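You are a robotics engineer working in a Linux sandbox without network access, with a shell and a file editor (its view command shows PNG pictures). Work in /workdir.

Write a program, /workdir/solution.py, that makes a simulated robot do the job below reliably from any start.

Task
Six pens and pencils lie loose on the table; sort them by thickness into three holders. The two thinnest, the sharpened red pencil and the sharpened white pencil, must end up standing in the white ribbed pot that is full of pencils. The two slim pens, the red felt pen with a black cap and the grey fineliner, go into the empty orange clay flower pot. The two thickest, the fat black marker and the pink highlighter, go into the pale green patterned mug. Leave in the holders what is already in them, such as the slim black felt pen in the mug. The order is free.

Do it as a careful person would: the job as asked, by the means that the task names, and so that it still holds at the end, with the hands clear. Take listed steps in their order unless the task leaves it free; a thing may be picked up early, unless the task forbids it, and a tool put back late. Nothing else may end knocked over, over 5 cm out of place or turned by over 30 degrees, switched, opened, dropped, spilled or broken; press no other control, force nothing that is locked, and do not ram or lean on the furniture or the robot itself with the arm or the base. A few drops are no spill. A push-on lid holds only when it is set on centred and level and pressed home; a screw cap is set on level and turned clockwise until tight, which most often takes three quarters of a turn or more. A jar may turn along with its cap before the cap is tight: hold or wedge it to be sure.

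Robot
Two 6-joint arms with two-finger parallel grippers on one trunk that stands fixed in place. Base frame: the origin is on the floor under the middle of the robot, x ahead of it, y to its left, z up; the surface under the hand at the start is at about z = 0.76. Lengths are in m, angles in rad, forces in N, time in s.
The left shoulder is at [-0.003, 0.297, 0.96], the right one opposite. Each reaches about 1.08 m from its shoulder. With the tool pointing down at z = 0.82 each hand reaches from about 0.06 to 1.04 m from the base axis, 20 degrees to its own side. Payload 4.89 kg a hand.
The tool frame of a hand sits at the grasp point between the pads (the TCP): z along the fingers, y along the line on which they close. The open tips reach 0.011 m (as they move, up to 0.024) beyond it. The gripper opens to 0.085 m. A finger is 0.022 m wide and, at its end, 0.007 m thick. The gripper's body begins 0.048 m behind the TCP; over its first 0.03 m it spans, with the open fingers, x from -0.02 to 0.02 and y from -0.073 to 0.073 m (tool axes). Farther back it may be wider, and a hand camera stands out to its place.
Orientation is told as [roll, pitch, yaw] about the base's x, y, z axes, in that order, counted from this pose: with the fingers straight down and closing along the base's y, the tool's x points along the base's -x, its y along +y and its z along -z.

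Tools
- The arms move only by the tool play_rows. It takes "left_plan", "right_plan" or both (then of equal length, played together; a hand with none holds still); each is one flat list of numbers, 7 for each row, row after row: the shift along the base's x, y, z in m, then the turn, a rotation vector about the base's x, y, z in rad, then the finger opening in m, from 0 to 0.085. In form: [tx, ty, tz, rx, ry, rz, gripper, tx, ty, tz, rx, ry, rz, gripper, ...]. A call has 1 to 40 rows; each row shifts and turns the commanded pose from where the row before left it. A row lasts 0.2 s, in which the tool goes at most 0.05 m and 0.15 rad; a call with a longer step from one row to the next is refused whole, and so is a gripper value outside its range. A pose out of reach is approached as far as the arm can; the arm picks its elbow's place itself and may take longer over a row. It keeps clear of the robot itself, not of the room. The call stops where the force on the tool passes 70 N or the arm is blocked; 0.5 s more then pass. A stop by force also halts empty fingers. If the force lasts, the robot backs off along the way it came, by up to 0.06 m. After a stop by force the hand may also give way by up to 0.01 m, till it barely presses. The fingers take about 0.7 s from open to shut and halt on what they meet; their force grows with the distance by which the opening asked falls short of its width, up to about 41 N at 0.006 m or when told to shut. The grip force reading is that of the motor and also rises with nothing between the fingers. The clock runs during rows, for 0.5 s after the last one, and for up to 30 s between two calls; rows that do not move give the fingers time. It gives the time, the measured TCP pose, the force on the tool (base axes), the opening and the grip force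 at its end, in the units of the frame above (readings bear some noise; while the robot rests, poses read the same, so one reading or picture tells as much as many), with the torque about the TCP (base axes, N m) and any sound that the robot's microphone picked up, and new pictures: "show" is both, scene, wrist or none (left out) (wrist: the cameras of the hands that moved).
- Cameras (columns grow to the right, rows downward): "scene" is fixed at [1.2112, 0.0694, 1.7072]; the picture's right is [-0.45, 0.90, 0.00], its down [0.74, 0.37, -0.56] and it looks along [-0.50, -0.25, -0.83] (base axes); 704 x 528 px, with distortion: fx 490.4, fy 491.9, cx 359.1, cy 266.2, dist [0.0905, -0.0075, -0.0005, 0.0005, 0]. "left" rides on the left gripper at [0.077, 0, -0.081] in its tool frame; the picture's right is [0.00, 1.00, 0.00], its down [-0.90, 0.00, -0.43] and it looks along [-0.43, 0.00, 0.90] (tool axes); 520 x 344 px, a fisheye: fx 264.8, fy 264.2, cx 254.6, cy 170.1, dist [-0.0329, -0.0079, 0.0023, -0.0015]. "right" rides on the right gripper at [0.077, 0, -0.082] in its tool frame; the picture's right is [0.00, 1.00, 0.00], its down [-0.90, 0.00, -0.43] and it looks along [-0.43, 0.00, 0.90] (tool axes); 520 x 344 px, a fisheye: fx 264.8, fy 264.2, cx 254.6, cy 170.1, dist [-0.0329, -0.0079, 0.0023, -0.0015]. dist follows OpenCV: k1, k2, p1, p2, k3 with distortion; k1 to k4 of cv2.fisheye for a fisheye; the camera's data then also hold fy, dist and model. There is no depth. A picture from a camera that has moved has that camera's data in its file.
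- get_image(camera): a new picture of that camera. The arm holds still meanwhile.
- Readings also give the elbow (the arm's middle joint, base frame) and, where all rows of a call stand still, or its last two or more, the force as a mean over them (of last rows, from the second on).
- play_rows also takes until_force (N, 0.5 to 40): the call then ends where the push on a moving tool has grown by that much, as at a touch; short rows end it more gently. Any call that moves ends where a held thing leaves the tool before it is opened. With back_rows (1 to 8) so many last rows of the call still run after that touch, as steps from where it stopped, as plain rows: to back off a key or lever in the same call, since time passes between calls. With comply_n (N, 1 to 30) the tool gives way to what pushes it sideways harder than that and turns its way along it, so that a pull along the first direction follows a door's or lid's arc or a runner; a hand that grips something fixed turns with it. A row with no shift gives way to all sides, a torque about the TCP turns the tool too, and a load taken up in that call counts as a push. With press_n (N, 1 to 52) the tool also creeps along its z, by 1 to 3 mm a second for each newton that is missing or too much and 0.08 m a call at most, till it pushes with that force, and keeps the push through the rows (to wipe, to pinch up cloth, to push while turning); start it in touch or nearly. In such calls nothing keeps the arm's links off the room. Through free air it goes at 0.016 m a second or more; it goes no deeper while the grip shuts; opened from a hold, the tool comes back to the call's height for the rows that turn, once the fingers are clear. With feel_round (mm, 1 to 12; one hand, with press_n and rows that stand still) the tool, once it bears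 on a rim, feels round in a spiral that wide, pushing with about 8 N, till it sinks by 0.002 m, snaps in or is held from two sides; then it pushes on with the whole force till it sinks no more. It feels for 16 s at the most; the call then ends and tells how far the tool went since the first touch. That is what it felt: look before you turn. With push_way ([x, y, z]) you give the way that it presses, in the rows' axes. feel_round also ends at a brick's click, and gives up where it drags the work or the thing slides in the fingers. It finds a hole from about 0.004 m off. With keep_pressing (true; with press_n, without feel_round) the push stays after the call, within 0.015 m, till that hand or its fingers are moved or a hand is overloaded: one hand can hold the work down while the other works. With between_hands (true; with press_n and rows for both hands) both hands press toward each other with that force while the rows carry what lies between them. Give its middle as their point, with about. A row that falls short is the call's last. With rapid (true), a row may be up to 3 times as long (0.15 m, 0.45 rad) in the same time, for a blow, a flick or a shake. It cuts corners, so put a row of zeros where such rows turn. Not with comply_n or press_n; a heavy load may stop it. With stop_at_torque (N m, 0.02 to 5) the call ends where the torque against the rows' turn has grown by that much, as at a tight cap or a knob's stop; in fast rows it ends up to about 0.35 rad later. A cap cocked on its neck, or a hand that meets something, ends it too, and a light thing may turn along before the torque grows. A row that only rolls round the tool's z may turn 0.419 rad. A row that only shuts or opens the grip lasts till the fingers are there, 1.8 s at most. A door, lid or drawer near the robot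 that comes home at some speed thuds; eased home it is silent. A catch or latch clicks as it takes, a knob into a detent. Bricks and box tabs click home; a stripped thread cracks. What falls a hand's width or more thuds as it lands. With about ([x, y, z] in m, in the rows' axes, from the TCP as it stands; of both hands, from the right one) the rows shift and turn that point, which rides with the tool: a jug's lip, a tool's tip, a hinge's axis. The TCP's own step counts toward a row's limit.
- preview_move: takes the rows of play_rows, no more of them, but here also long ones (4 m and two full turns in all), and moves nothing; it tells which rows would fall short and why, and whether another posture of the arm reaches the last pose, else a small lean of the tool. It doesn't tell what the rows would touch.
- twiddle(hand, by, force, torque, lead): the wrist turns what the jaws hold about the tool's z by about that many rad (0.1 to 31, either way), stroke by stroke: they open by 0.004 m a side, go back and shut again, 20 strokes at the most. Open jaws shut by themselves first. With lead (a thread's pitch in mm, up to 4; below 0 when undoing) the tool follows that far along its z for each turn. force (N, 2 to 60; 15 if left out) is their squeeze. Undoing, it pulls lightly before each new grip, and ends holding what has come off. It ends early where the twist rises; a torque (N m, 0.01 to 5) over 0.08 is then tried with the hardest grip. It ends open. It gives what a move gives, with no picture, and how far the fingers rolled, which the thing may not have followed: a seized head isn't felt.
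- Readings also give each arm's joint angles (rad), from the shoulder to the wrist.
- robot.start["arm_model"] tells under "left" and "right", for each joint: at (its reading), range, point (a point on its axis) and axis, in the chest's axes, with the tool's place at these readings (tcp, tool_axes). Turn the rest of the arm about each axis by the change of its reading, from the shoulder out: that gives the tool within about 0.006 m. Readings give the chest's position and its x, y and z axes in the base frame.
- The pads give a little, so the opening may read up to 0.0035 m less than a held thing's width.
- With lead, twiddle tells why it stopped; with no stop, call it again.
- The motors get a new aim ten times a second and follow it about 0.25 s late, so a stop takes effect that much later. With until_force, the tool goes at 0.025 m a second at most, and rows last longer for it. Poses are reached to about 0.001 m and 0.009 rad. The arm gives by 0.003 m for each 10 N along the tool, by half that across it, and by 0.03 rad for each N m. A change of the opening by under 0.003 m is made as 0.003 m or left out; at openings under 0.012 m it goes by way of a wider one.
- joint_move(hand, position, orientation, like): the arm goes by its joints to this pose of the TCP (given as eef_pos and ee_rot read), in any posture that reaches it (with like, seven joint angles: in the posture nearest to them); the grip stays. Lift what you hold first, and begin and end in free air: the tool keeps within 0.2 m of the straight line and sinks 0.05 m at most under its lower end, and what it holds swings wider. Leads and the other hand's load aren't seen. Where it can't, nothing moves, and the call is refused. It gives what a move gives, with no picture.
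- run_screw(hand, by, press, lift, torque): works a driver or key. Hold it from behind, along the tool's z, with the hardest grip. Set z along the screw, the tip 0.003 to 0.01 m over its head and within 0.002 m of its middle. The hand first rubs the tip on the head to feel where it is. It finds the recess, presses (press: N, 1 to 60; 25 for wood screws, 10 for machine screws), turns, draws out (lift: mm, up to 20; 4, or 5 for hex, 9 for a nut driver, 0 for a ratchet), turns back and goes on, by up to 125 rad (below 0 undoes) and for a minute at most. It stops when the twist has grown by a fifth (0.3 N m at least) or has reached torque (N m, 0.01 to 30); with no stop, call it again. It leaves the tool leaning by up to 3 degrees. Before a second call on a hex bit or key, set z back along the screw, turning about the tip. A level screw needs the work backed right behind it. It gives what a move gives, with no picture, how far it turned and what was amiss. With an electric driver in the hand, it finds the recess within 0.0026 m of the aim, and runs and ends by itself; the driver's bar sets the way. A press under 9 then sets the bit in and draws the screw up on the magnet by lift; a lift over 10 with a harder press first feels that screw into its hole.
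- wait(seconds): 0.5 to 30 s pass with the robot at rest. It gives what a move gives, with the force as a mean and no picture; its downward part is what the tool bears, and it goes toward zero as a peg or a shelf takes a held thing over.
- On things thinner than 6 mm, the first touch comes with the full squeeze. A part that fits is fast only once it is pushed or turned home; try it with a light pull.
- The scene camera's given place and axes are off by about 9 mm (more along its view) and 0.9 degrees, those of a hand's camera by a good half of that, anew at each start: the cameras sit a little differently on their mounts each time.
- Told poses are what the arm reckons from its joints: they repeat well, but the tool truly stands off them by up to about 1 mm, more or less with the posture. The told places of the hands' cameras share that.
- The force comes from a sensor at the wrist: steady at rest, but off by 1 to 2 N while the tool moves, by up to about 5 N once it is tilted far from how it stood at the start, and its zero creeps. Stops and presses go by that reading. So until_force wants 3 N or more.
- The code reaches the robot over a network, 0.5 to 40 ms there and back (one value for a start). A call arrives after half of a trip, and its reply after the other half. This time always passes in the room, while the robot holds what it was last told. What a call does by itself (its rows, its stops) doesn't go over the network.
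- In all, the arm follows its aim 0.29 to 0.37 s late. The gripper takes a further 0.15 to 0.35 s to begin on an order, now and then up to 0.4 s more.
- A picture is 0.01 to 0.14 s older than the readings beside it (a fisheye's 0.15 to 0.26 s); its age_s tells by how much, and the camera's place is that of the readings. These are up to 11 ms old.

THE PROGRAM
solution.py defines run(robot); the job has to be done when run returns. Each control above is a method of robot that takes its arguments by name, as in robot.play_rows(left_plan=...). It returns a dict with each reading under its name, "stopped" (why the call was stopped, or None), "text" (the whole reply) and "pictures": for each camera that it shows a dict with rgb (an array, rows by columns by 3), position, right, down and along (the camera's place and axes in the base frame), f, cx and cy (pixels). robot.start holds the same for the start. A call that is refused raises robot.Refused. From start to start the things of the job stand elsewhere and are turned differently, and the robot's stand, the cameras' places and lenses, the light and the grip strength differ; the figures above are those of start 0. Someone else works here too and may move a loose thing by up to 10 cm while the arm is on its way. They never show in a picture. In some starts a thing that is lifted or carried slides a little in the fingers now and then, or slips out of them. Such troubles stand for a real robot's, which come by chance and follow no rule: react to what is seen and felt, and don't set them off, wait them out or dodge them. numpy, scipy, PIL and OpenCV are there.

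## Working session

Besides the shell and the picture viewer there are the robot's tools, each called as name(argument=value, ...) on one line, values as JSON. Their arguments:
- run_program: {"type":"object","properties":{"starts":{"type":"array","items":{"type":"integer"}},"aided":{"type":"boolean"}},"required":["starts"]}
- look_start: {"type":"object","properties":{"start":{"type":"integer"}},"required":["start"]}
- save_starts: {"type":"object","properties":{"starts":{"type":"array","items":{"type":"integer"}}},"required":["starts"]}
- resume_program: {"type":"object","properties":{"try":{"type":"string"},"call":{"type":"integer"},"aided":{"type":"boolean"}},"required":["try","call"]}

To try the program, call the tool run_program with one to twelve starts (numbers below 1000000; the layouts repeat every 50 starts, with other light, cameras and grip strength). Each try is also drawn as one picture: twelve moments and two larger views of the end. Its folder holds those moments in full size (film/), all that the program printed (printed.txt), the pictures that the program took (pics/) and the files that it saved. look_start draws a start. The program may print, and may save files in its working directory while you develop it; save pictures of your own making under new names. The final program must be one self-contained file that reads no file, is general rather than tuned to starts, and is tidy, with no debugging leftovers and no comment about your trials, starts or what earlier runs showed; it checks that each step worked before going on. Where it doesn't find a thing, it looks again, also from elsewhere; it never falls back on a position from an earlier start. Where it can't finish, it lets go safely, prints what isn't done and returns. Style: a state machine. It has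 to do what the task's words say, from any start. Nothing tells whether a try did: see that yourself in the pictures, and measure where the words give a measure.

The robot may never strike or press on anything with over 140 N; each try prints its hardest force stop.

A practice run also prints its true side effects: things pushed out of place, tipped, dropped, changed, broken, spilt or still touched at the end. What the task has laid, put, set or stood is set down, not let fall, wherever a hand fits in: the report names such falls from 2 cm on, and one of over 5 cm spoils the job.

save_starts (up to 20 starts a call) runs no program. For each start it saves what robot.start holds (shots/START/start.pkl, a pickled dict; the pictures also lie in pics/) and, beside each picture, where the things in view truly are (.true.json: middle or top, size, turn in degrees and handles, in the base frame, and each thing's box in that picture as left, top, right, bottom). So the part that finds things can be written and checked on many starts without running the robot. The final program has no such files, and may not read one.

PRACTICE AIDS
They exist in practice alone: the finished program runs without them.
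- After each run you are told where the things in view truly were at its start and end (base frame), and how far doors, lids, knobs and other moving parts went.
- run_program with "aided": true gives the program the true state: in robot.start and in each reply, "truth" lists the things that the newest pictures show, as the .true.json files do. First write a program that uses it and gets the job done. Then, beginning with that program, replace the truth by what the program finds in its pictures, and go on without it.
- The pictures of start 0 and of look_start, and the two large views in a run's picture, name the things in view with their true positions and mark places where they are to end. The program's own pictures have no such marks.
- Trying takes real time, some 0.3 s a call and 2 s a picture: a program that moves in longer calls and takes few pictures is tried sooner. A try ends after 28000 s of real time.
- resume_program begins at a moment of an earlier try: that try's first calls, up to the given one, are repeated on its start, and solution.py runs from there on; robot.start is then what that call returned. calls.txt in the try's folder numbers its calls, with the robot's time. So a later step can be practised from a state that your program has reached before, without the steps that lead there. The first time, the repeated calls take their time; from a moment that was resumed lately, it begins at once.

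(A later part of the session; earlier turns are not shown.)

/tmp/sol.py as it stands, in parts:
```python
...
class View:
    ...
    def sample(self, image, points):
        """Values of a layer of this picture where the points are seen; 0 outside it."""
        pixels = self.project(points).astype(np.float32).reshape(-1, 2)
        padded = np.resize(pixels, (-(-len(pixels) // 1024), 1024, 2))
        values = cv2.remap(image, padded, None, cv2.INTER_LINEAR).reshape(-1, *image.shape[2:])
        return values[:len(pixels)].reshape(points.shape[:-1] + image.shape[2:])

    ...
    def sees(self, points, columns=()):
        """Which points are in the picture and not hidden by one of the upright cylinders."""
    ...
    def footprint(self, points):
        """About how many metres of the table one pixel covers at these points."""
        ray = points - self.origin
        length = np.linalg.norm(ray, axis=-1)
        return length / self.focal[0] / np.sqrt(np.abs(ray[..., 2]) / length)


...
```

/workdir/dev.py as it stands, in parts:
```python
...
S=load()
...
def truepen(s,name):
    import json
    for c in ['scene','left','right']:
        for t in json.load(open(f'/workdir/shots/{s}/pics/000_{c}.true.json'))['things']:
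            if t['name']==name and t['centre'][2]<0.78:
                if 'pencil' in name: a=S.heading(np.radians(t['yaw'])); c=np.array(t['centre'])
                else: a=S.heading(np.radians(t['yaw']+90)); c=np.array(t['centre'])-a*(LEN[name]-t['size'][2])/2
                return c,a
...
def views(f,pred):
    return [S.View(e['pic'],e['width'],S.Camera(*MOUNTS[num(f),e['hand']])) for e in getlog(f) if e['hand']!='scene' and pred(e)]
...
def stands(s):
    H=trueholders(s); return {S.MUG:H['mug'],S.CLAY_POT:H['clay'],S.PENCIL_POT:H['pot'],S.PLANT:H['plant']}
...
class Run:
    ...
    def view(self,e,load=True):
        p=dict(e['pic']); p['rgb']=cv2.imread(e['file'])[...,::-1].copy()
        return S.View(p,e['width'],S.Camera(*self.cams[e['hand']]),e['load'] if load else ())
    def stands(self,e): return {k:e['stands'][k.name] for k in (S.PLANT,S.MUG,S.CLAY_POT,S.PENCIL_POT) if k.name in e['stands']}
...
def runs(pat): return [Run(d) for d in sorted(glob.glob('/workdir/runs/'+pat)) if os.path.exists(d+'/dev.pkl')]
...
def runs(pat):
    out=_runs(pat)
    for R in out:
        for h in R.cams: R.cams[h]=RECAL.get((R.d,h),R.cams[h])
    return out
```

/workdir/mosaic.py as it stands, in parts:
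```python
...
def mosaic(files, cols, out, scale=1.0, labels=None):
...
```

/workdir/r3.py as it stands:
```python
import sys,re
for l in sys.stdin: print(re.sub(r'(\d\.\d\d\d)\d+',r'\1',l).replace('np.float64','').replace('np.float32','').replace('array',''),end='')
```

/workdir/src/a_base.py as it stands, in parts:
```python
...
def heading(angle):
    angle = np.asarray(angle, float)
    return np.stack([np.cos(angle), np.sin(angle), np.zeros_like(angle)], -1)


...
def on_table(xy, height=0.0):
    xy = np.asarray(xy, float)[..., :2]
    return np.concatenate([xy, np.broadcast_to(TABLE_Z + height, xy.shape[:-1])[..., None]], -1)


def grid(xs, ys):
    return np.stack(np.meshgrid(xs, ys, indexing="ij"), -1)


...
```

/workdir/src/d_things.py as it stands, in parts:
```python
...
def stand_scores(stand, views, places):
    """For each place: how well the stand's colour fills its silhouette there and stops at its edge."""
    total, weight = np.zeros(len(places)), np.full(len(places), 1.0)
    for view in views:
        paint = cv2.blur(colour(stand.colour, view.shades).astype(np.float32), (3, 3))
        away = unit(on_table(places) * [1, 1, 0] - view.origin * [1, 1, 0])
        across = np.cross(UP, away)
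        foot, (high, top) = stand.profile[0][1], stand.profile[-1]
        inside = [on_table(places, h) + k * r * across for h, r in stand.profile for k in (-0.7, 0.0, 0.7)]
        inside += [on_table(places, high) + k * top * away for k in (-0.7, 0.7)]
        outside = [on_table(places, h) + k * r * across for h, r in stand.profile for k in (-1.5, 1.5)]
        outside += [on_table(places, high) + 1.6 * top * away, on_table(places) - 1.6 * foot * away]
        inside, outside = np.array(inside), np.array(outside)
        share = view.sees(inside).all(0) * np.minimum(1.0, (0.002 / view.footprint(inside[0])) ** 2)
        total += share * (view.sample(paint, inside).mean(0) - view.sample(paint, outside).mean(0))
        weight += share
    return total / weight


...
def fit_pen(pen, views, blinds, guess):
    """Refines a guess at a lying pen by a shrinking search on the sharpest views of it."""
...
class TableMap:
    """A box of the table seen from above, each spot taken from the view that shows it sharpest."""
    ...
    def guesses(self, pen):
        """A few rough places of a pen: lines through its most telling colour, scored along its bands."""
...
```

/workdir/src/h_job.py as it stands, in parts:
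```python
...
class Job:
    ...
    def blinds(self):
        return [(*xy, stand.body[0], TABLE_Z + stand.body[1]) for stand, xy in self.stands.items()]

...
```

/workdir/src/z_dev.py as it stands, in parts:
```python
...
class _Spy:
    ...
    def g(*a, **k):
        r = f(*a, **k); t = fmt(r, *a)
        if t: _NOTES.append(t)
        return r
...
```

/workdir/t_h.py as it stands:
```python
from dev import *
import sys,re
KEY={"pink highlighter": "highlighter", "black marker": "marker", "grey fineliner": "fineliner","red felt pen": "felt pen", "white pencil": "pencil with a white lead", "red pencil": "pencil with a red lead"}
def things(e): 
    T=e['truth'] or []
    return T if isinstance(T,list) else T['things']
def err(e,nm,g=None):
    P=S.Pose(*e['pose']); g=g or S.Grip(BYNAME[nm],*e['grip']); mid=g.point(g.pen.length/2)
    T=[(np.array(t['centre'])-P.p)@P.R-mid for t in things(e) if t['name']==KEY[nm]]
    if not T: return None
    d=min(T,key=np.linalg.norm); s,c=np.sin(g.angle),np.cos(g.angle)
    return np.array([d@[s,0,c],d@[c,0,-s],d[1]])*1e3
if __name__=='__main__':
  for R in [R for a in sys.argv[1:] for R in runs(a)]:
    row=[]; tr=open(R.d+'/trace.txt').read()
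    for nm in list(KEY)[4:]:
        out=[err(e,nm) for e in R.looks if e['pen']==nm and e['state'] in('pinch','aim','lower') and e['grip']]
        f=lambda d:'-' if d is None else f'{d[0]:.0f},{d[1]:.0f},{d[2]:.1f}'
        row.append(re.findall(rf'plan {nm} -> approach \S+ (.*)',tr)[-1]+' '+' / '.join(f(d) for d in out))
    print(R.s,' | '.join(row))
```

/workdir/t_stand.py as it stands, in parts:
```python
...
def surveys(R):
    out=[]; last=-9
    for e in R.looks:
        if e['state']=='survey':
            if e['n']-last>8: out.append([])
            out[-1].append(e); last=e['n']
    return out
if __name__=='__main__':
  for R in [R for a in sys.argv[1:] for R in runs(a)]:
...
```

```bash
cd /workdir; for s in 1031 7037 11000 12001 13002; do echo "== $s"; grep -E "DROP|survey .* ->|recover|confirm" runs/015_start$s/trace.txt | sed -e "s/{'.*//" -e 's/([0-9.]*s)//' -e 's/rim [0-9.]* off [0-9.]*//' | cut -c1-250 | grep -v -E "confirm .* new (0.[6-9]|1)" | grep -v "^\[17|"; done | head -120
```

```text
== 1031
[61|122s] release pink highlighter -> confirm  
[82|157s] DROP at [ 0.8862 -0.1509  1.0608]
[82|157s] carry black marker -> recover  cost 5.29 up [-0.13  0.08  0.99]
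[85|160s] recover black marker -> choose  marker:0.75
[85|160s] plan black marker -> recover  right a32 end0 skew0.0
[88|162s] recover black marker -> choose  marker:0.79
[94|170s] plan black marker -> recover  right a32 end0 skew0.0
[97|173s] recover black marker -> survey  marker:0.49(no [ 0.93 -0.1 ])
[115|199s] survey black marker -> choose  marker:0.56 fineliner:0.98 pen:0.90 pencil:0.77 pencil:1.00 
[122|222s] plan black marker -> recover  right a32 end0 skew0.0
[125|225s] recover black marker -> survey  marker:0.52(no [ 0.94 -0.1 ])
[142|248s] survey black marker -> choose  marker:0.59 fineliner:0.97 pen:0.88 pencil:0.75 pencil:1.00 
[152|280s] approach black marker -> recover  marker:0.31(no [ 0.55 -0.83])
[155|282s] recover black marker -> survey  marker:0.33(no [ 0.56 -0.84])
[173|307s] survey black marker -> choose  marker:0.56 fineliner:0.98 pen:0.91 pencil:0.80 pencil:1.00 
[182|324s] approach grey fineliner -> recover  fineliner:0.55(no [ 0.33 -0.02])
[185|326s] recover grey fineliner -> survey  fineliner:0.20(no [0.19 0.2 ])
[203|353s] survey grey fineliner -> choose  marker:0.56 fineliner:0.97 pen:0.91 pencil:0.77 pencil:1.00 
[223|393s] release grey fineliner -> confirm  
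[260|456s] release red felt pen -> confirm  
[290|506s] DROP at [0.5413 0.2729 0.918 ]
[290|506s] sight white pencil -> recover  
[293|508s] recover white pencil -> choose  pencil:1.02
[314|545s] release white pencil -> confirm  
[334|573s] pinch red pencil -> recover  short -0.8
[337|576s] recover red pencil -> survey  pencil:0.64(no [0.66 0.17])
[356|602s] survey red pencil -> choose  marker:0.53 fineliner:0.53(no [ 0.94 -0.1 ]) pencil:1.00 
[378|648s] release red pencil -> confirm  
[406|687s] survey red pencil -> choose  marker:0.56 fineliner:0.53(no [ 0.94 -0.1 ]) pencil:0.24(no [1.   0.37]) 
== 7037
[36|65s] DROP at [ 0.4953 -0.3472  1.0151]
[36|65s] sight pink highlighter -> recover  
[39|68s] recover pink highlighter -> confirm  highlighter:0.05(no [ 0.51 -0.36])
[82|147s] release black marker -> confirm  
[104|177s] pinch grey fineliner -> recover  short -1.2
[107|180s] recover grey fineliner -> survey  fineliner:0.57(no [ 0.33 -0.12])
[125|205s] survey grey fineliner -> choose  marker:0.59(no [ 0.31 -0.52]) fineliner:1.01 pen:0.98 pencil:0.37 pencil:1.00 
[149|254s] release grey fineliner -> confirm  
[170|286s] DROP at [ 0.7589 -0.4089  1.0484]
[170|286s] carry red felt pen -> recover  cost 0.30 up [-0.19  0.12  0.97]
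[173|289s] recover red felt pen -> confirm  
[192|323s] approach white pencil -> recover  pencil:0.03(no [0.49 0.27])
[195|325s] recover white pencil -> survey  
[214|349s] survey white pencil -> choose  marker:0.57(no [ 0.31 -0.53]) fineliner:0.43(no [0.74 0.8 ]) pen:0.04(no [1.04 0.23]) pencil:0.40 pencil:1.00 
[236|393s] release white pencil -> confirm  
[287|471s] release red pencil -> confirm  
[315|510s] survey red pencil -> choose  marker:0.51(no [ 0.31 -0.53]) fineliner:0.40(no [0.96 0.56]) pencil:0.10(no [1.   0.21]) 
== 11000
[31|58s] pinch pink highlighter -> recover  short 9.2
[34|60s] recover pink highlighter -> survey  highlighter:0.51(no [ 0.43 -0.38])
[52|85s] survey pink highlighter -> choose  highlighter:0.98 marker:0.78 fineliner:1.00 pen:0.96 pencil:0.74 pencil:1.00 
[73|126s] release pink highlighter -> confirm  
[110|187s] release black marker -> confirm  
[124|206s] approach grey fineliner -> recover  fineliner:0.58(no [ 0.39 -0.12])
[127|208s] recover grey fineliner -> survey  fineliner:0.55(no [ 0.38 -0.12])
[145|235s] survey grey fineliner -> choose  marker:0.51(no [ 0.36 -0.55]) fineliner:1.00 pen:0.95 pencil:0.72 pencil:1.00 
[165|274s] release grey fineliner -> confirm  
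[186|306s] DROP at [ 0.8802 -0.5757  1.0416]
[186|306s] carry red felt pen -> recover  cost 0.34 up [-0.15  0.17  0.97]
[189|308s] recover red felt pen -> choose  pen:1.00
[189|308s] plan red felt pen -> recover  right a45 end0 skew0.0
[192|311s] recover red felt pen -> choose  pen:1.00
[198|317s] plan red felt pen -> recover  right a45 end0 skew0.0
[201|319s] recover red felt pen -> choose  pen:1.00
[207|326s] plan red felt pen -> recover  right a45 end0 skew0.0
[210|328s] recover red felt pen -> choose  pen:1.00
[216|334s] plan red felt pen -> recover  right a45 end0 skew0.0
[219|337s] recover red felt pen -> choose  pen:1.00
[252|408s] release white pencil -> confirm  
[275|443s] DROP at [0.701  0.2353 0.9998]
[275|443s] sight red pencil -> recover  
[278|446s] recover red pencil -> choose  pencil:0.78
[299|486s] release red pencil -> confirm  
[328|528s] survey red pencil -> choose  marker:0.54(no [ 0.36 -0.53]) fineliner:0.57(no [1.03 0.18]) pen:0.06(no [1.14 0.21]) pencil:0.08(no [0.95 0.57]) pencil:0.04(no [1.17 0.21]) 
== 12001
[25|48s] approach pink highlighter -> recover  highlighter:0.37(no [ 0.43 -0.33])
[28|50s] recover pink highlighter -> survey  highlighter:0.36(no [ 0.43 -0.34])
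[46|73s] survey pink highlighter -> choose  highlighter:0.98 marker:0.83 fineliner:1.00 pen:0.97 pencil:0.90 pencil:1.02 
[66|111s] release pink highlighter -> confirm  
[85|142s] DROP at [ 0.7753 -0.2199  0.9845]
[85|142s] sight black marker -> recover  
[88|144s] recover black marker -> choose  marker:1.01
[106|180s] lower black marker -> recover  short 35.0
[106|180s] recover black marker -> sight  
[115|199s] release black marker -> confirm  
[162|272s] release grey fineliner -> confirm  
[178|293s] pinch red felt pen -> recover  short -1.1
[181|297s] recover red felt pen -> survey  pen:0.59(no [0.45 0.05])
[199|321s] survey red felt pen -> choose  marker:0.53(no [ 0.36 -0.48]) fineliner:0.39(no [1.01 0.56]) pen:0.97 pencil:0.87 pencil:1.02 
[219|364s] release red felt pen -> confirm  
[277|455s] release white pencil -> confirm  
[302|492s] DROP at [0.8481 0.3509 1.1077]
[302|492s] carry red pencil -> recover  cost 2.86 up [0.07 0.14 0.99]
[305|494s] recover red pencil -> confirm  pencil:0.04(no [1.   0.18])
[334|532s] survey red pencil -> choose  marker:0.55(no [ 0.36 -0.48]) fineliner:0.43(no [1.01 0.58]) pen:0.04(no [1.1  0.29]) pencil:0.35(no [1.16 0.07]) 
== 13002
[26|59s] approach pink highlighter -> recover  highlighter:0.02(no [ 0.45 -0.28])
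[29|61s] recover pink highlighter -> survey  
[47|86s] survey pink highlighter -> choose  highlighter:1.01 marker:0.87 fineliner:1.01 pen:0.97 pencil:0.93 pencil:1.02 
[67|127s] release pink highlighter -> confirm  
[88|165s] DROP at [ 0.9447 -0.2191  1.0285]
[88|165s] carry black marker -> recover  cost 2.30 up [-0.09  0.    1.  ]
[91|167s] recover black marker -> confirm  
[113|199s] pinch grey fineliner -> recover  short -1.1
[116|203s] recover grey fineliner -> survey  fineliner:0.64(no [ 0.32 -0.07])
[134|228s] survey grey fineliner -> choose  marker:0.68(no [ 0.31 -0.47]) fineliner:1.01 pen:0.98 pencil:0.93 pencil:1.02 
[158|274s] release grey fineliner -> confirm  
[195|338s] release red felt pen -> confirm  
[225|387s] DROP at [0.6977 0.3248 1.0174]
[225|387s] sight white pencil -> recover  
[228|390s] recover white pencil -> confirm  pencil:0.07(no [0.71 0.31])
[238|401s] confirm white pencil -> choose   pencil:0.06(no [0.71 0.31]) new 0.34
[259|441s] release red pencil -> confirm  
[288|483s] survey red pencil -> choose  marker:0.61(no [ 0.31 -0.47]) fineliner:0.47(no [1.07 0.07]) pen:0.36(no [1.05 0.08]) pencil:0.08(no [0.84 0.52]) pencil:0.40(no [1.03 0.1 ]) 
[301|504s] survey red pencil -> choose  marker:0.62(no [ 0.74 -0.71]) fineliner:0.73 pen:0.05(no [0.96 0.16]) pencil:0.20(no [0.76 0.26]) pencil:0.06(no [0.9  0.34]) 
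[304|514s] approach grey fineliner -> recover  fineliner:0.30(no [ 0.86 -0.61])
[307|517s] recover grey fineliner -> survey  fineliner:0.30(no [ 0.86 -0.61])
[323|544s] survey grey fineliner -> choose  marker:0.71 fineliner:0.43 pen:0.10(no [1.01 0.17]) pencil:0.12(no [0.84 0.51]) pencil:0.40(no [0.94 0.22]) 
[324|547s] plan black marker -> recover  right a45 end1 skew0.0
```

```bash
cd /workdir; cat > t_pen2.py <<'E'
from t_stand import *
from t_h import KEY
def cand(M,pen):
    return sorted((S.fit_pen(pen,M.views,M.blinds,g) for g in M.guesses(pen)),key=lambda l:-l.score)
def crop(M,l,pen):
    v=min((v for v in M.views if v.sees(S.on_table(l.xy)[None],M.blinds)[0]),key=lambda v:v.footprint(S.on_table(l.xy)),default=M.views[0])
    a=S.heading(l.azimuth); b=np.cross(S.UP,a); g=S.grid(np.arange(-.025,.025,.0006),np.arange(-.11,.11,.0006))
    im=np.ascontiguousarray(v.sample(v.rgb,S.on_table(l.xy,pen.radius)+g[...,:1]*b+g[...,1:]*a)[...,::-1].astype(np.uint8)); cv2.putText(im,f'{l.score:.2f}',(2,14),0,.5,(255,0,255),1); return im
if __name__=='__main__':
  T={p.name:[] for p in S.PENS}; F={p.name:[] for p in S.PENS}; only=os.environ.get('P')
  for R in [R for a in sys.argv[1:] for R in runs(a)]:
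    SS=surveys(R)
    for k,L in enumerate(SS):
        if L[0]['width']<.08 or 0<k<len(SS)-1 or len(L)<6: continue
        M=S.TableMap([R.view(e) for e in L],blinds(stands(R.s%50)))
        for pen in S.PENS:
            if only and only not in pen.name: continue
            c,_=truepen(R.s%50,KEY[pen.name]); C=cand(M,pen); ok=[l for l in C if np.linalg.norm(l.xy-c[:2])<.02]; bad=[l for l in C if np.linalg.norm(l.xy-c[:2])>.07]
            if k==0: T[pen.name].append((ok[0].score,R.s,crop(M,ok[0],pen)) if ok else (0,R.s,None))
            if bad: F[pen.name].append((bad[0].score,R.s,crop(M,bad[0],pen)))
  ims=[]
  for nm in T:
    if not T[nm]: continue
    t=sorted(T[nm],key=lambda x:x[0]); f=sorted(F[nm],key=lambda x:-x[0])
    print(nm,'true',[(round(a,2),b) for a,b,_ in t[:5]].__repr__().replace('np.float64','').replace('np.float32',''),'false',[(round(float(a),2),b) for a,b,_ in f[:5]])
    for part in (t,f): ims+=[x[2] if x[2] is not None else np.zeros((84,367,3),np.uint8) for x in (part+[(0,0,None)]*4)[:4]]
  mosaic(ims,4,'v/x.png',1)
E
time python3 t_pen2.py '011*' '01[2345]*'
```

```text
pink highlighter true [((0.94), 1031), ((0.94), 1031), ((0.95), 6036), ((0.96), 424), ((0.96), 10030)] false []
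black marker true [((0.66), 1031), ((0.67), 1031), ((0.73), 627), ((0.74), 627), ((0.74), 9829)] false [(0.68, 10030), (0.65, 13002), (0.64, 9039), (0.62, 18), (0.62, 30323)]
grey fineliner true [((0.73), 5035), ((0.93), 627), ((0.96), 30323), ((0.96), 424), ((0.97), 18)] false [(0.64, 627), (0.62, 11000), (0.61, 9829), (0.58, 627), (0.58, 11000)]
red felt pen true [((0.87), 5035), ((0.88), 1031), ((0.9), 11), ((0.9), 1031), ((0.9), 627)] false [(0.35, 13002), (0.33, 2222), (0.3, 13002), (0.29, 11), (0.26, 9)]
white pencil true [((0.33), 7037), ((0.36), 7037), ((0.39), 5035), ((0.56), 9039), ((0.58), 500525)] false [(0.3, 13002), (0.26, 2222), (0.09, 8038), (0.09, 18), (0.08, 11000)]
red pencil true [((0.86), 5035), ((0.99), 2032), ((0.99), 9), ((0.99), 9), ((1.0), 1031)] false [(0.35, 12001), (0.35, 12001), (0.33, 30323), (0.26, 30323), (0.24, 1031)]
real	1m0.617s
user	1m0.057s
sys	0m0.484s
```

View /workdir/v/x.png

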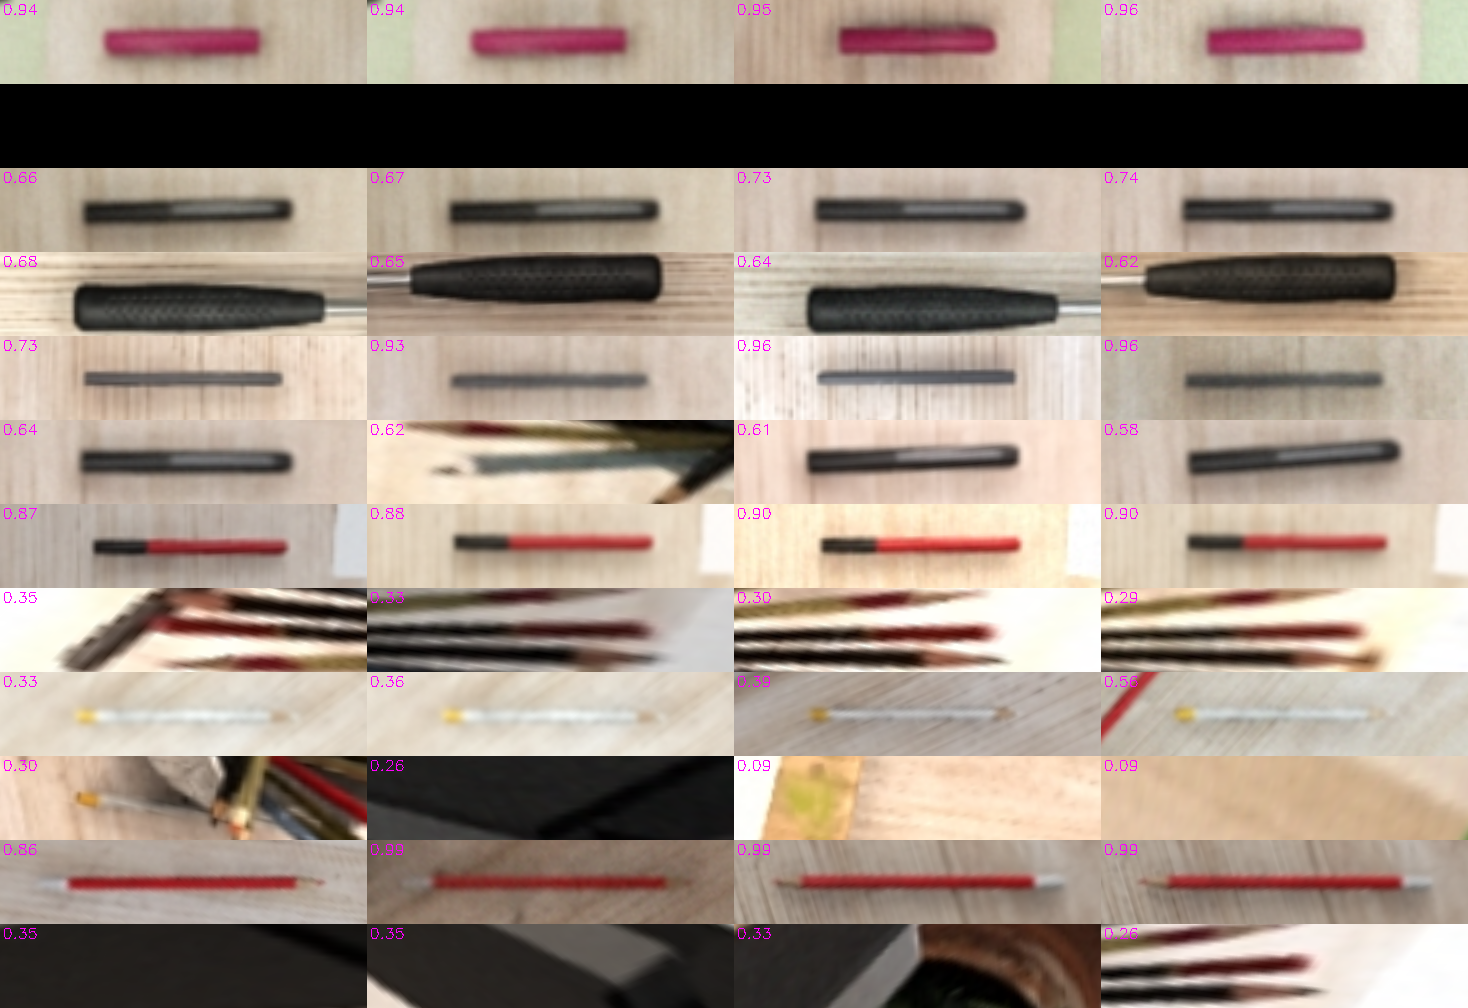

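```bash
cd /workdir; ls; ls src; cat build.sh; wc -l src/*.py; cat src/a_*.py
```

```text
build.sh
cams.pkl
dev.py
ed.py
mosaic.py
mounts.pkl
pics
potfit.py
potgeo.py
potp.pkl
potseg.pkl
potseg2.pkl
r3.py
recal.pkl
runs
shots
solution.py
src
start0
t_aim.py
t_cal.py
t_cal2.py
t_cal3.py
t_cal4.py
t_cal5.py
t_col.py
t_fin.py
t_h.py
t_held.py
t_hull.py
t_lines.py
t_mem.py
t_mv.py
t_new.py
t_pen.py
t_pen2.py
t_plan.py
t_pot.py
t_rim.py
t_stand.py
t_x.py
t_y.py
t_z.py
truth.py
v
a_base.py
b_arm.py
c_view.py
collect.py
d_things.py
e_contents.py
exp1.py
f_plans.py
g_held.py
h_job.py
kin0.py
z_dev.py
zz_fault.py
#!/bin/bash
cd /workdir; cat src/[a-h]_*.py > solution.py
[ "$1" = dev ] && cat src/z_dev.py >> solution.py
[ "$1" = fault ] && cat src/z_dev.py src/zz_fault.py >> solution.py
python -c "import ast;ast.parse(open('solution.py').read())" && wc -l solution.py
   96 src/a_base.py
  228 src/b_arm.py
  184 src/c_view.py
   64 src/collect.py
  337 src/d_things.py
   66 src/e_contents.py
   89 src/exp1.py
  175 src/f_plans.py
   78 src/g_held.py
  380 src/h_job.py
   48 src/kin0.py
   69 src/z_dev.py
   32 src/zz_fault.py
 1846 total
"""Sort six loose pens and pencils into three holders.

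Each pen is pinched near one end with the hand leaning along it, so that a quarter turn of the
wrist stands it upright. It is then lowered along a free line in its holder until it touches the
floor, and let go. Everything is found in the pictures; run() steps through the states of Job.
"""
from collections import Counter, defaultdict
from dataclasses import dataclass, field, replace
from itertools import product

import cv2
import numpy as np
from scipy import ndimage
from scipy.optimize import least_squares
from scipy.spatial.transform import Rotation

TABLE_Z = 0.76
UP = np.array([0.0, 0.0, 1.0])
FINGERS_DOWN = np.diag([-1.0, 1.0, -1.0])
SIDE = {"left": 1.0, "right": -1.0}
OTHER = {"left": "right", "right": "left"}
WIDE_OPEN = 0.085


# ---------------------------------------------------------------------------------- geometry

def unit(v):
    v = np.asarray(v, float)
    return v / np.maximum(np.linalg.norm(v, axis=-1, keepdims=True), 1e-12)


def dot(a, b):
    return np.sum(a * b, axis=-1)


def wrap(angle):
    return (angle + np.pi) % (2 * np.pi) - np.pi


def ramp(value, low, high):
    """0 at low, 1 at high, linear in between; low may lie above high."""
    return np.clip((value - low) / (high - low), 0.0, 1.0)


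def heading(angle):
    angle = np.asarray(angle, float)
    return np.stack([np.cos(angle), np.sin(angle), np.zeros_like(angle)], -1)


def leaning(azimuth, tilt):
    """Unit vector that is tilted from straight up toward an azimuth."""
    tilt = np.asarray(tilt, float)[..., None]
    return heading(azimuth) * np.sin(tilt) + UP * np.cos(tilt)


def on_table(xy, height=0.0):
    xy = np.asarray(xy, float)[..., :2]
    return np.concatenate([xy, np.broadcast_to(TABLE_Z + height, xy.shape[:-1])[..., None]], -1)


def grid(xs, ys):
    return np.stack(np.meshgrid(xs, ys, indexing="ij"), -1)


@dataclass
class Pose:
    """Place and axes of a tool; both may carry a leading dimension of several poses."""
    p: np.ndarray
    R: np.ndarray

    @staticmethod
    def of(position, euler):
        return Pose(np.array(position, float), Rotation.from_euler("xyz", euler).as_matrix() @ FINGERS_DOWN)

    @staticmethod
    def stack(poses):
        return Pose(np.array([q.p for q in poses]), np.array([q.R for q in poses]))

    def __getitem__(self, index):
        return Pose(self.p[index], self.R[index])

    def shifted(self, by):
        p = self.p + by
        return Pose(p, np.broadcast_to(self.R, p.shape[:-1] + (3, 3)))

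    def carry(self, points):
        """Points of the tool frame, in the base frame."""
        return self.p[..., None, :] + points @ np.swapaxes(self.R, -1, -2)

    def tilt_and_twist(self):
        axis = np.cross(-UP, self.R[:, 2])
        tilt = unit(axis) * np.arctan2(np.linalg.norm(axis), -self.R[2, 2])
        level = Rotation.from_rotvec(-tilt).as_matrix() @ self.R @ FINGERS_DOWN
        return tilt, np.arctan2(level[1, 0], level[0, 0])
```

```bash
cd /workdir; cat src/d_things.py
```

```text
# ---------------------------------------------------------------------------------- the things

def colour(name, shades):
    """How far, from 0 to 1, table-relative shades look like a named colour."""
    light, red, blue = np.moveaxis(shades, -1, 0)
    neutral = ramp(np.abs(red + 0.06), 0.35, 0.18) * ramp(np.abs(blue - 0.08), 0.22, 0.1)
    purple = blue / np.maximum(red, 0.1)
    if name == "pink":
        return ramp(red, 0.3, 0.6) * ramp(purple, 0.35, 0.5)
    if name == "red":
        return ramp(red, 0.3, 0.6) * ramp(purple, 0.45, 0.3) * ramp(purple, -0.2, -0.02)
    if name == "black":
        return ramp(light, -0.65, -1.05) * neutral
    if name == "grey":
        return ramp(light, -0.25, -0.5) * ramp(light, -1.5, -1.15) * neutral
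    if name == "white":
        return ramp(light, -0.4, -0.2) * ramp(blue - red, -0.04, 0.05) * ramp(blue - red, 0.45, 0.3)
    if name == "yellow":
        return ramp(blue, -0.12, -0.35) * ramp(light, -0.55, -0.3) * ramp(red, 0.45, 0.3)
    if name == "clay":
        return ramp(red, 0.3, 0.5) * ramp(blue, -0.05, -0.2)
    if name == "pale green":
        shaded = ramp(light, -0.05, -0.2) * ramp(light, -1.4, -1.0)
        return shaded * ramp(red + blue, -0.03, -0.08) * ramp(np.abs(blue - 0.04), 0.15, 0.08)
    if name == "leaf green":
        return ramp(red, -0.12, -0.22) * ramp(red, -0.9, -0.6) * ramp(blue, -0.1, -0.25) * ramp(light, -0.3, -0.6)
    if name == "pencils":
        olive = ramp(blue, -0.1, -0.25) * ramp(red, 0.15, 0.05) * ramp(light, -0.4, -0.7)
        return ramp(light, -0.5, -0.9) * ramp(red, 0.25, 0.1) * ramp(cv2.blur(olive, (35, 35)), 0.01, 0.06)
    raise KeyError(name)


# Weights on the shades by which a colour stands out from the table; 1 is a clear difference.
DARKER = (-1.6, 0.0, 0.0)
CONTRAST = {"white": (4.5, 0.0, 4.5), "yellow": (0.0, 0.0, -5.0), "grey": (-2.5, 0.0, 0.0)}
FLOOR_HEIGHT = 0.007


@dataclass(frozen=True)
class Stand:
    """An upright thing on the table; a holder also has a rim. Heights count from the table."""
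    name: str
    colour: str
    profile: tuple          # (height, radius) where it shows its colour
    body: tuple             # (radius, height) of the cylinder that hides what lies behind it
    outline: tuple          # (radius, height) of cylinders that hold it and all that sticks out of it
    rim: float = 0.0        # height of the opening
    inner: float = 0.0      # radii of the opening, of the rim's outside and of the flat floor
    outer: float = 0.0
    floor: float = 0.0

    @property
    def top(self):
        return max(height for _, height in self.outline)

    def room(self, height):
        """Inner radius at a height."""
        return np.interp(height, [FLOOR_HEIGHT, self.rim], [self.floor, self.inner])

    def wall_gap(self, offsets):
        """Distance to the wall, and to a handle wherever that may be, from points counted from its foot."""
        radius, height = np.hypot(offsets[..., 0], offsets[..., 1]), offsets[..., 2]
        inward = self.room(height) - radius
        return np.minimum(*(np.hypot(np.maximum(np.maximum(inward, radius - wide), 0), np.maximum(height - high, 0))
                            for wide, high in ((self.outer, self.rim), self.outline[0])))

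    def shows(self, xy, points, eye):
        """Which points in or over the holder are not hidden from the eye by its wall."""
        rise = np.maximum(TABLE_Z + self.rim - points[..., 2:], 0.0)
        crossing = points + (eye - points) * rise / np.maximum(eye[2] - points[..., 2:], 1e-3)
        return (rise[..., 0] == 0) | (np.linalg.norm(crossing[..., :2] - xy, axis=-1) < self.inner - 0.002)


PLANT = Stand("potted plant", "leaf green", ((0.15, 0.05), (0.18, 0.055)), (0.09, 0.2), ((0.135, 0.06), (0.12, 0.27)))
PENCIL_POT = Stand("white ribbed pot", "pencils", ((0.07, 0.048), (0.085, 0.05)), (0.055, 0.13),
                   ((0.056, 0.08), (0.095, 0.185)), rim=0.079, inner=0.050, outer=0.055, floor=0.043)
CLAY_POT = Stand("clay pot", "clay", ((0.015, 0.034), (0.055, 0.044), (0.095, 0.055)), (0.048, 0.1),
                 ((0.057, 0.1), (0.062, 0.13)), rim=0.099, inner=0.047, outer=0.0555, floor=0.025)
MUG = Stand("mug", "pale green", ((0.06, 0.044), (0.085, 0.044), (0.098, 0.044)), (0.046, 0.1),
            ((0.084, 0.088), (0.06, 0.135)), rim=0.098, inner=0.040, outer=0.045, floor=0.030)


@dataclass(frozen=True)
class Pen:
    """A pen's axis points to its barrel's end, or to a pencil's point."""
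    name: str
    length: float
    radius: float
    bands: tuple            # (from, to, colour), measured along the axis from the middle
    tails: tuple            # how far from the end to pinch: at the axis's far end, at its near end
    holder: Stand
    sharpened: bool = False


PENS = (
    Pen("pink highlighter", 0.095, 0.0077, ((-0.047, 0.047, "pink"),), (0.012, 0.012), MUG),
    Pen("black marker", 0.127, 0.0072, ((-0.063, 0.063, "black"),), (0.02, 0.02), MUG),
    Pen("grey fineliner", 0.120, 0.0042, ((-0.060, 0.060, "grey"),), (0.018, 0.018), CLAY_POT),
    Pen("red felt pen", 0.121, 0.0045, ((-0.060, -0.027, "black"), (-0.024, 0.060, "red")), (0.018, 0.018),
        CLAY_POT),
    Pen("white pencil", 0.133, 0.0035, ((-0.066, -0.055, "yellow"), (-0.052, 0.050, "white")), (0.024, 0.016),
        PENCIL_POT, True),
    Pen("red pencil", 0.176, 0.0035, ((-0.069, 0.070, "red"),), (0.032, 0.03), PENCIL_POT, True),
)


@dataclass
class Lying:
    """A pen on the table: its middle, the azimuth of its axis, and how well it matched (0 to 1)."""
    xy: np.ndarray
    azimuth: float
    score: float

    def close_to(self, other):
        return np.linalg.norm(self.xy - other.xy) < 0.012 and abs(wrap(self.azimuth - other.azimuth)) < 0.08


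# ---------------------------------------------------------------------------------- finding the stands

def stand_scores(stand, views, places):
    """For each place: how well the stand's colour fills its silhouette there and stops at its edge."""
    total, weight = np.zeros(len(places)), np.full(len(places), 1.0)
    for view in views:
        paint = cv2.blur(colour(stand.colour, view.shades).astype(np.float32), (3, 3))
        away = unit(on_table(places) * [1, 1, 0] - view.origin * [1, 1, 0])
        across = np.cross(UP, away)
        foot, (high, top) = stand.profile[0][1], stand.profile[-1]
        inside = [on_table(places, h) + k * r * across for h, r in stand.profile for k in (-0.7, 0.0, 0.7)]
        inside += [on_table(places, high) + k * top * away for k in (-0.7, 0.7)]
        outside = [on_table(places, h) + k * r * across for h, r in stand.profile for k in (-1.5, 1.5)]
        outside += [on_table(places, high) + 1.6 * top * away, on_table(places) - 1.6 * foot * away]
        inside, outside = np.array(inside), np.array(outside)
        share = view.sees(inside).all(0) * np.minimum(1.0, (0.002 / view.footprint(inside[0])) ** 2)
        total += share * (view.sample(paint, inside).mean(0) - view.sample(paint, outside).mean(0))
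        weight += share
    return total / weight


def rim_scores(holder, views, places):
    """For each place: the share of the holder's rim that shows there as an edge of the right kind."""
    spokes = heading(np.linspace(0, 2 * np.pi, 72, endpoint=False))
    middle = on_table(places, holder.rim)[:, None]
    total, count = np.zeros(len(places)), 20.0
    for view in views:
        def ring(radius):
            return view.sample(view.shades, middle + radius * spokes)
        seen = view.sees(middle + holder.outer * spokes)
        if not seen.any():
            continue
        step = max(0.002, 1.5 * view.footprint(middle[0, 0]))
        rise = ring(holder.inner + step) - ring(holder.inner - step)
        if holder is CLAY_POT:
            fall = ring(holder.outer - step) - ring(holder.outer + step)
            edge = (ramp(fall[..., 1], 0.0, 0.5) + ramp(rise[..., 0], 0.0, 0.4)) / 2
        else:
            edge = np.sqrt(ramp(rise[..., 0], 0.02, 0.4 if holder is MUG else 0.9))
        total, count = total + (edge * seen).sum(1), count + seen.sum(1)
    return total / count


def fit_rim(holder, views, near, within=0.03):
    """The middle of the holder's rim close to a point, and how much of the rim is seen there."""
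    for span, step in ((within, 0.002), (0.002, 0.0005)):
        offsets = np.arange(-span, span + step / 2, step)
        places = near + grid(offsets, offsets).reshape(-1, 2)
        scores = rim_scores(holder, views, places)
        near = places[scores.argmax()]
    return near, scores.max()


def find_stand(stand, views, taken, near=None, misses=()):
    """The likeliest place of a stand, by its colour and its rim; on the whole table or near a point.

    Places where it has been missed on a closer look count for less.
    """
    places = grid(np.arange(0.3, 1.2, 0.01), np.arange(-0.8, 0.8, 0.01)).reshape(-1, 2)
    if near is not None:
        places = places[np.linalg.norm(places - near, axis=1) < 0.15]
    for other, xy in taken.items():
        if other is not stand:
            places = places[np.linalg.norm(places - xy, axis=1) > other.body[0] + 0.035]
    scores, found = stand_scores(stand, views, places), []
    while len(found) < 5 and len(scores) and scores.max() > 0.05:
        guess = places[scores.argmax()]
        apart = np.linalg.norm(places - guess, axis=1)
        if not stand.rim:
            return np.average(places, 0, np.maximum(scores - 0.3 * scores.max(), 0) * (apart < 0.12))
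        xy, rim = fit_rim(stand, views, guess, 0.024)
        found.append((scores.max() * rim ** 2 * 0.2 ** sum(np.linalg.norm(xy - miss) < 0.06 for miss in misses), *xy))
        scores = np.where(apart < 0.06, 0.0, scores)
    return np.array(max(found)[1:]) if found else None


# ---------------------------------------------------------------------------------- finding the pens

def band_evidence(view, pen, name, middles, across):
    """How far the points lie on a stripe of this colour and of the pen's width."""
    blur = view.footprint(middles.reshape(-1, 3)[0])
    flank = pen.radius + 0.0015 + 1.2 * blur
    core = max(pen.radius - 0.0015 - blur, 0.0005)
    left, right, beyond_left, beyond_right = (view.sample(view.shades, middles + k * across)
                                              for k in (core, -core, flank, -flank))
    way = CONTRAST.get(name, DARKER)
    rise = np.minimum((left - beyond_left) @ way, (right - beyond_right) @ way)
    return np.clip(rise, 0, 1) * colour(name, (left + right) / 2)


def pen_scores(pen, views, blinds, xy, azimuth):
    """For each guess at a lying pen: how well all of its bands show, without running on past their ends."""
    along = heading(azimuth)
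    across = np.cross(UP, along)[:, None]

    def shown(stations, name):
        points = on_table(xy, pen.radius)[:, None] + stations[:, None] * along[:, None]
        total, weight, seen = 0.0, 1e-9, False
        for view in views:
            visible = view.sees(points, blinds)
            share = visible * view.footprint(points) ** -4 * 1e-12
            total, weight = total + share * band_evidence(view, pen, name, points, across), weight + share
            seen = seen | visible
        return np.where(seen, total / weight, 0.4)

    parts = []
    for start, end, name in pen.bands:
        evidence = shown(np.arange(start + 0.001, end, 0.003), name)
        parts += [part.mean(1) for part in np.array_split(evidence, int((end - start) / 0.04) + 1, axis=1)]
    score = 1 / np.mean(1 / (np.array(parts) + 0.02), 0)
    for end, way, name in ((pen.bands[0][0], -1, pen.bands[0][2]), (pen.bands[-1][1], 1, pen.bands[-1][2])):
        score = score * (1 - 0.5 * shown(end + way * np.arange(0.003, 0.016, 0.003), name).mean(1))
    return score


def fit_pen(pen, views, blinds, guess):
    """Refines a guess at a lying pen by a shrinking search on the sharpest views of it."""
    place = on_table(guess.xy)
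    ends = place + np.array([[-0.4], [0.0], [0.4]]) * pen.length * heading(guess.azimuth)
    views = sorted((v for v in views if v.sees(ends, blinds).any()), key=lambda v: v.footprint(place))[:3]
    if not views:
        return Lying(guess.xy, guess.azimuth, 0.0)
    moves = np.array(list(product(range(-2, 3), repeat=3)), float)
    for scale in (1.0, 0.5, 0.25):
        along = heading(guess.azimuth)[:2]
        xy = guess.xy + scale * (0.004 * moves[:, :1] * along + 0.0012 * moves[:, 1:2] * [-along[1], along[0]])
        azimuth = guess.azimuth + scale * 0.02 * moves[:, 2]
        scores = pen_scores(pen, views, blinds, xy, azimuth)
        best = scores > scores.max() - 0.01
        guess = Lying(xy[best].mean(0), azimuth[best].mean(), scores.max())
    return guess


class TableMap:
    """A box of the table seen from above, each spot taken from the view that shows it sharpest."""
    CELL = 0.002

    def __init__(self, views, blinds, low=(0.2, -0.85), high=(1.25, 0.85)):
        self.views, self.blinds, self.low = views, blinds, np.array(low)
        self.points = on_table(grid(*(np.arange(a, b, self.CELL) for a, b in zip(low, high))), 0.004)
        rows, cols = self.points.shape[:2]
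        coarse = self.points[::4, ::4]
        sharpness = np.array([ndimage.binary_erosion(view.sees(coarse, blinds), border_value=1)
                              / view.footprint(coarse) for view in views])
        best = np.where(sharpness.max(0) > 0, sharpness.argmax(0), -1).repeat(4, 0).repeat(4, 1)[:rows, :cols]
        self.shades = np.zeros((rows, cols, 3), np.float32)
        for number in np.unique(best[best >= 0]):
            self.shades[best == number] = views[number].sample(views[number].shades, self.points[best == number])
        self.seen = best >= 0
        if self.seen.any():
            self.shades = self.shades[tuple(ndimage.distance_transform_edt(~self.seen, return_indices=True)[1])]

    def at(self, layer, xy, outside=0.0):
        cells = ((xy - self.low) / self.CELL).astype(np.float32)
        return cv2.remap(layer, cells[..., 1], cells[..., 0], cv2.INTER_LINEAR, borderValue=outside)

    def stripes(self, name, radius):
        """Where the table has a narrow stripe of this colour."""
        size = 2 * int((radius + 0.004) / self.CELL) + 3
        shades = cv2.GaussianBlur(self.shades, (0, 0), max(radius - 0.0035, 0.0005) / self.CELL)
        standing_out = shades @ np.array(CONTRAST.get(name, DARKER), np.float32)
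        padded = np.pad(standing_out, size, mode="edge")
        ridge = cv2.morphologyEx(padded, cv2.MORPH_TOPHAT, np.ones((size, size), np.uint8))[size:-size, size:-size]
        return (colour(name, shades) * ramp(ridge, 0.15, 0.9) * np.where(self.seen, 1.0, 0.4)).astype(np.float32)

    def guesses(self, pen):
        """A few rough places of a pen: lines through its most telling colour, scored along its bands."""
        maps = {name: self.stripes(name, pen.radius) for _, _, name in pen.bands}
        start, end, name = pen.bands[0] if pen.bands[0][2] == "yellow" else pen.bands[-1]
        smooth = cv2.GaussianBlur(maps[name], (0, 0), 1.0)
        peaks = (smooth == cv2.dilate(smooth, np.ones((9, 9), np.uint8))) & (smooth > 0.12)
        seeds = self.points[peaks][np.argsort(-smooth[peaks])[:300], :2]
        azimuths, stations = np.radians(np.arange(0, 360, 2.0)), np.arange(-pen.length, pen.length, self.CELL)
        lines, shifts = heading(azimuths)[:, None, :2] * stations[:, None], np.arange(start, end, self.CELL)
        found = []
        for seed in seeds:
            fit = 1.0
            for a, b, band in pen.bands:
                sums = np.cumsum(self.at(maps[band], seed + lines), 1)
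                first, last = (np.searchsorted(stations[:-1], edge - shifts) for edge in (a, b))
                fit = fit * (sums[:, last] - sums[:, first]) / (last - first)
            i, k = np.unravel_index(fit.argmax(), fit.shape)
            found.append(Lying(seed - shifts[k] * heading(azimuths[i])[:2], azimuths[i], fit[i, k]))
        distinct = []
        for guess in sorted(found, key=lambda g: -g.score):
            if guess.score > 0.05 and all(np.linalg.norm(guess.xy - g.xy) > 0.03 for g in distinct):
                distinct.append(guess)
        return distinct[:8]

    def wood_ahead(self, pen, lying):
        """How much more like bare wood a pencil looks at the far end of its axis than at the near one."""
        ends = lying.xy + np.outer([1, -1], (pen.length / 2 - 0.011) * heading(lying.azimuth)[:2])
        wood = self.at(np.where(self.seen, self.shades[..., 1] - self.shades[..., 2], np.nan), ends[None])[0]
        return np.nan_to_num(wood[0] - wood[1])

    def find(self, pen, least, before=None):
        """Where the pen lies, or None; one that looks alike both ways keeps the heading that it had before."""
        guesses = self.guesses(pen) + ([before] if before else [])
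        best = max((fit_pen(pen, self.views, self.blinds, guess) for guess in guesses),
                   key=lambda fit: fit.score, default=None)
        if best is None or best.score < least:
            return None
        if len(pen.bands) == 1:
            agreement = 0.1 * np.cos(best.azimuth - before.azimuth) if before else 0.0
            if agreement + pen.sharpened * self.wood_ahead(pen, best) < 0:
                best.azimuth += np.pi
        return best

    def free_space(self, pen=None, lying=None):
        """A layer with the distance to the nearest dark or coloured thing, this pen left out."""
        light, red, blue = np.moveaxis(self.shades, -1, 0)
        thing = self.seen & ((light < -0.55) | (np.abs(red) > 0.3) | (np.abs(blue) > 0.3))
        if pen is not None:
            offsets, along = self.points[..., :2] - lying.xy, heading(lying.azimuth)[:2]
            nearest = np.clip(offsets @ along, -pen.length / 2, pen.length / 2)[..., None] * along
            thing &= np.linalg.norm(offsets - nearest, axis=-1) > pen.radius + 0.008
        thing = cv2.morphologyEx(thing.astype(np.uint8), cv2.MORPH_OPEN, np.ones((2, 2), np.uint8))
        return np.minimum(cv2.distanceTransform(1 - thing, cv2.DIST_L2, 5) * self.CELL, 1.0)
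```

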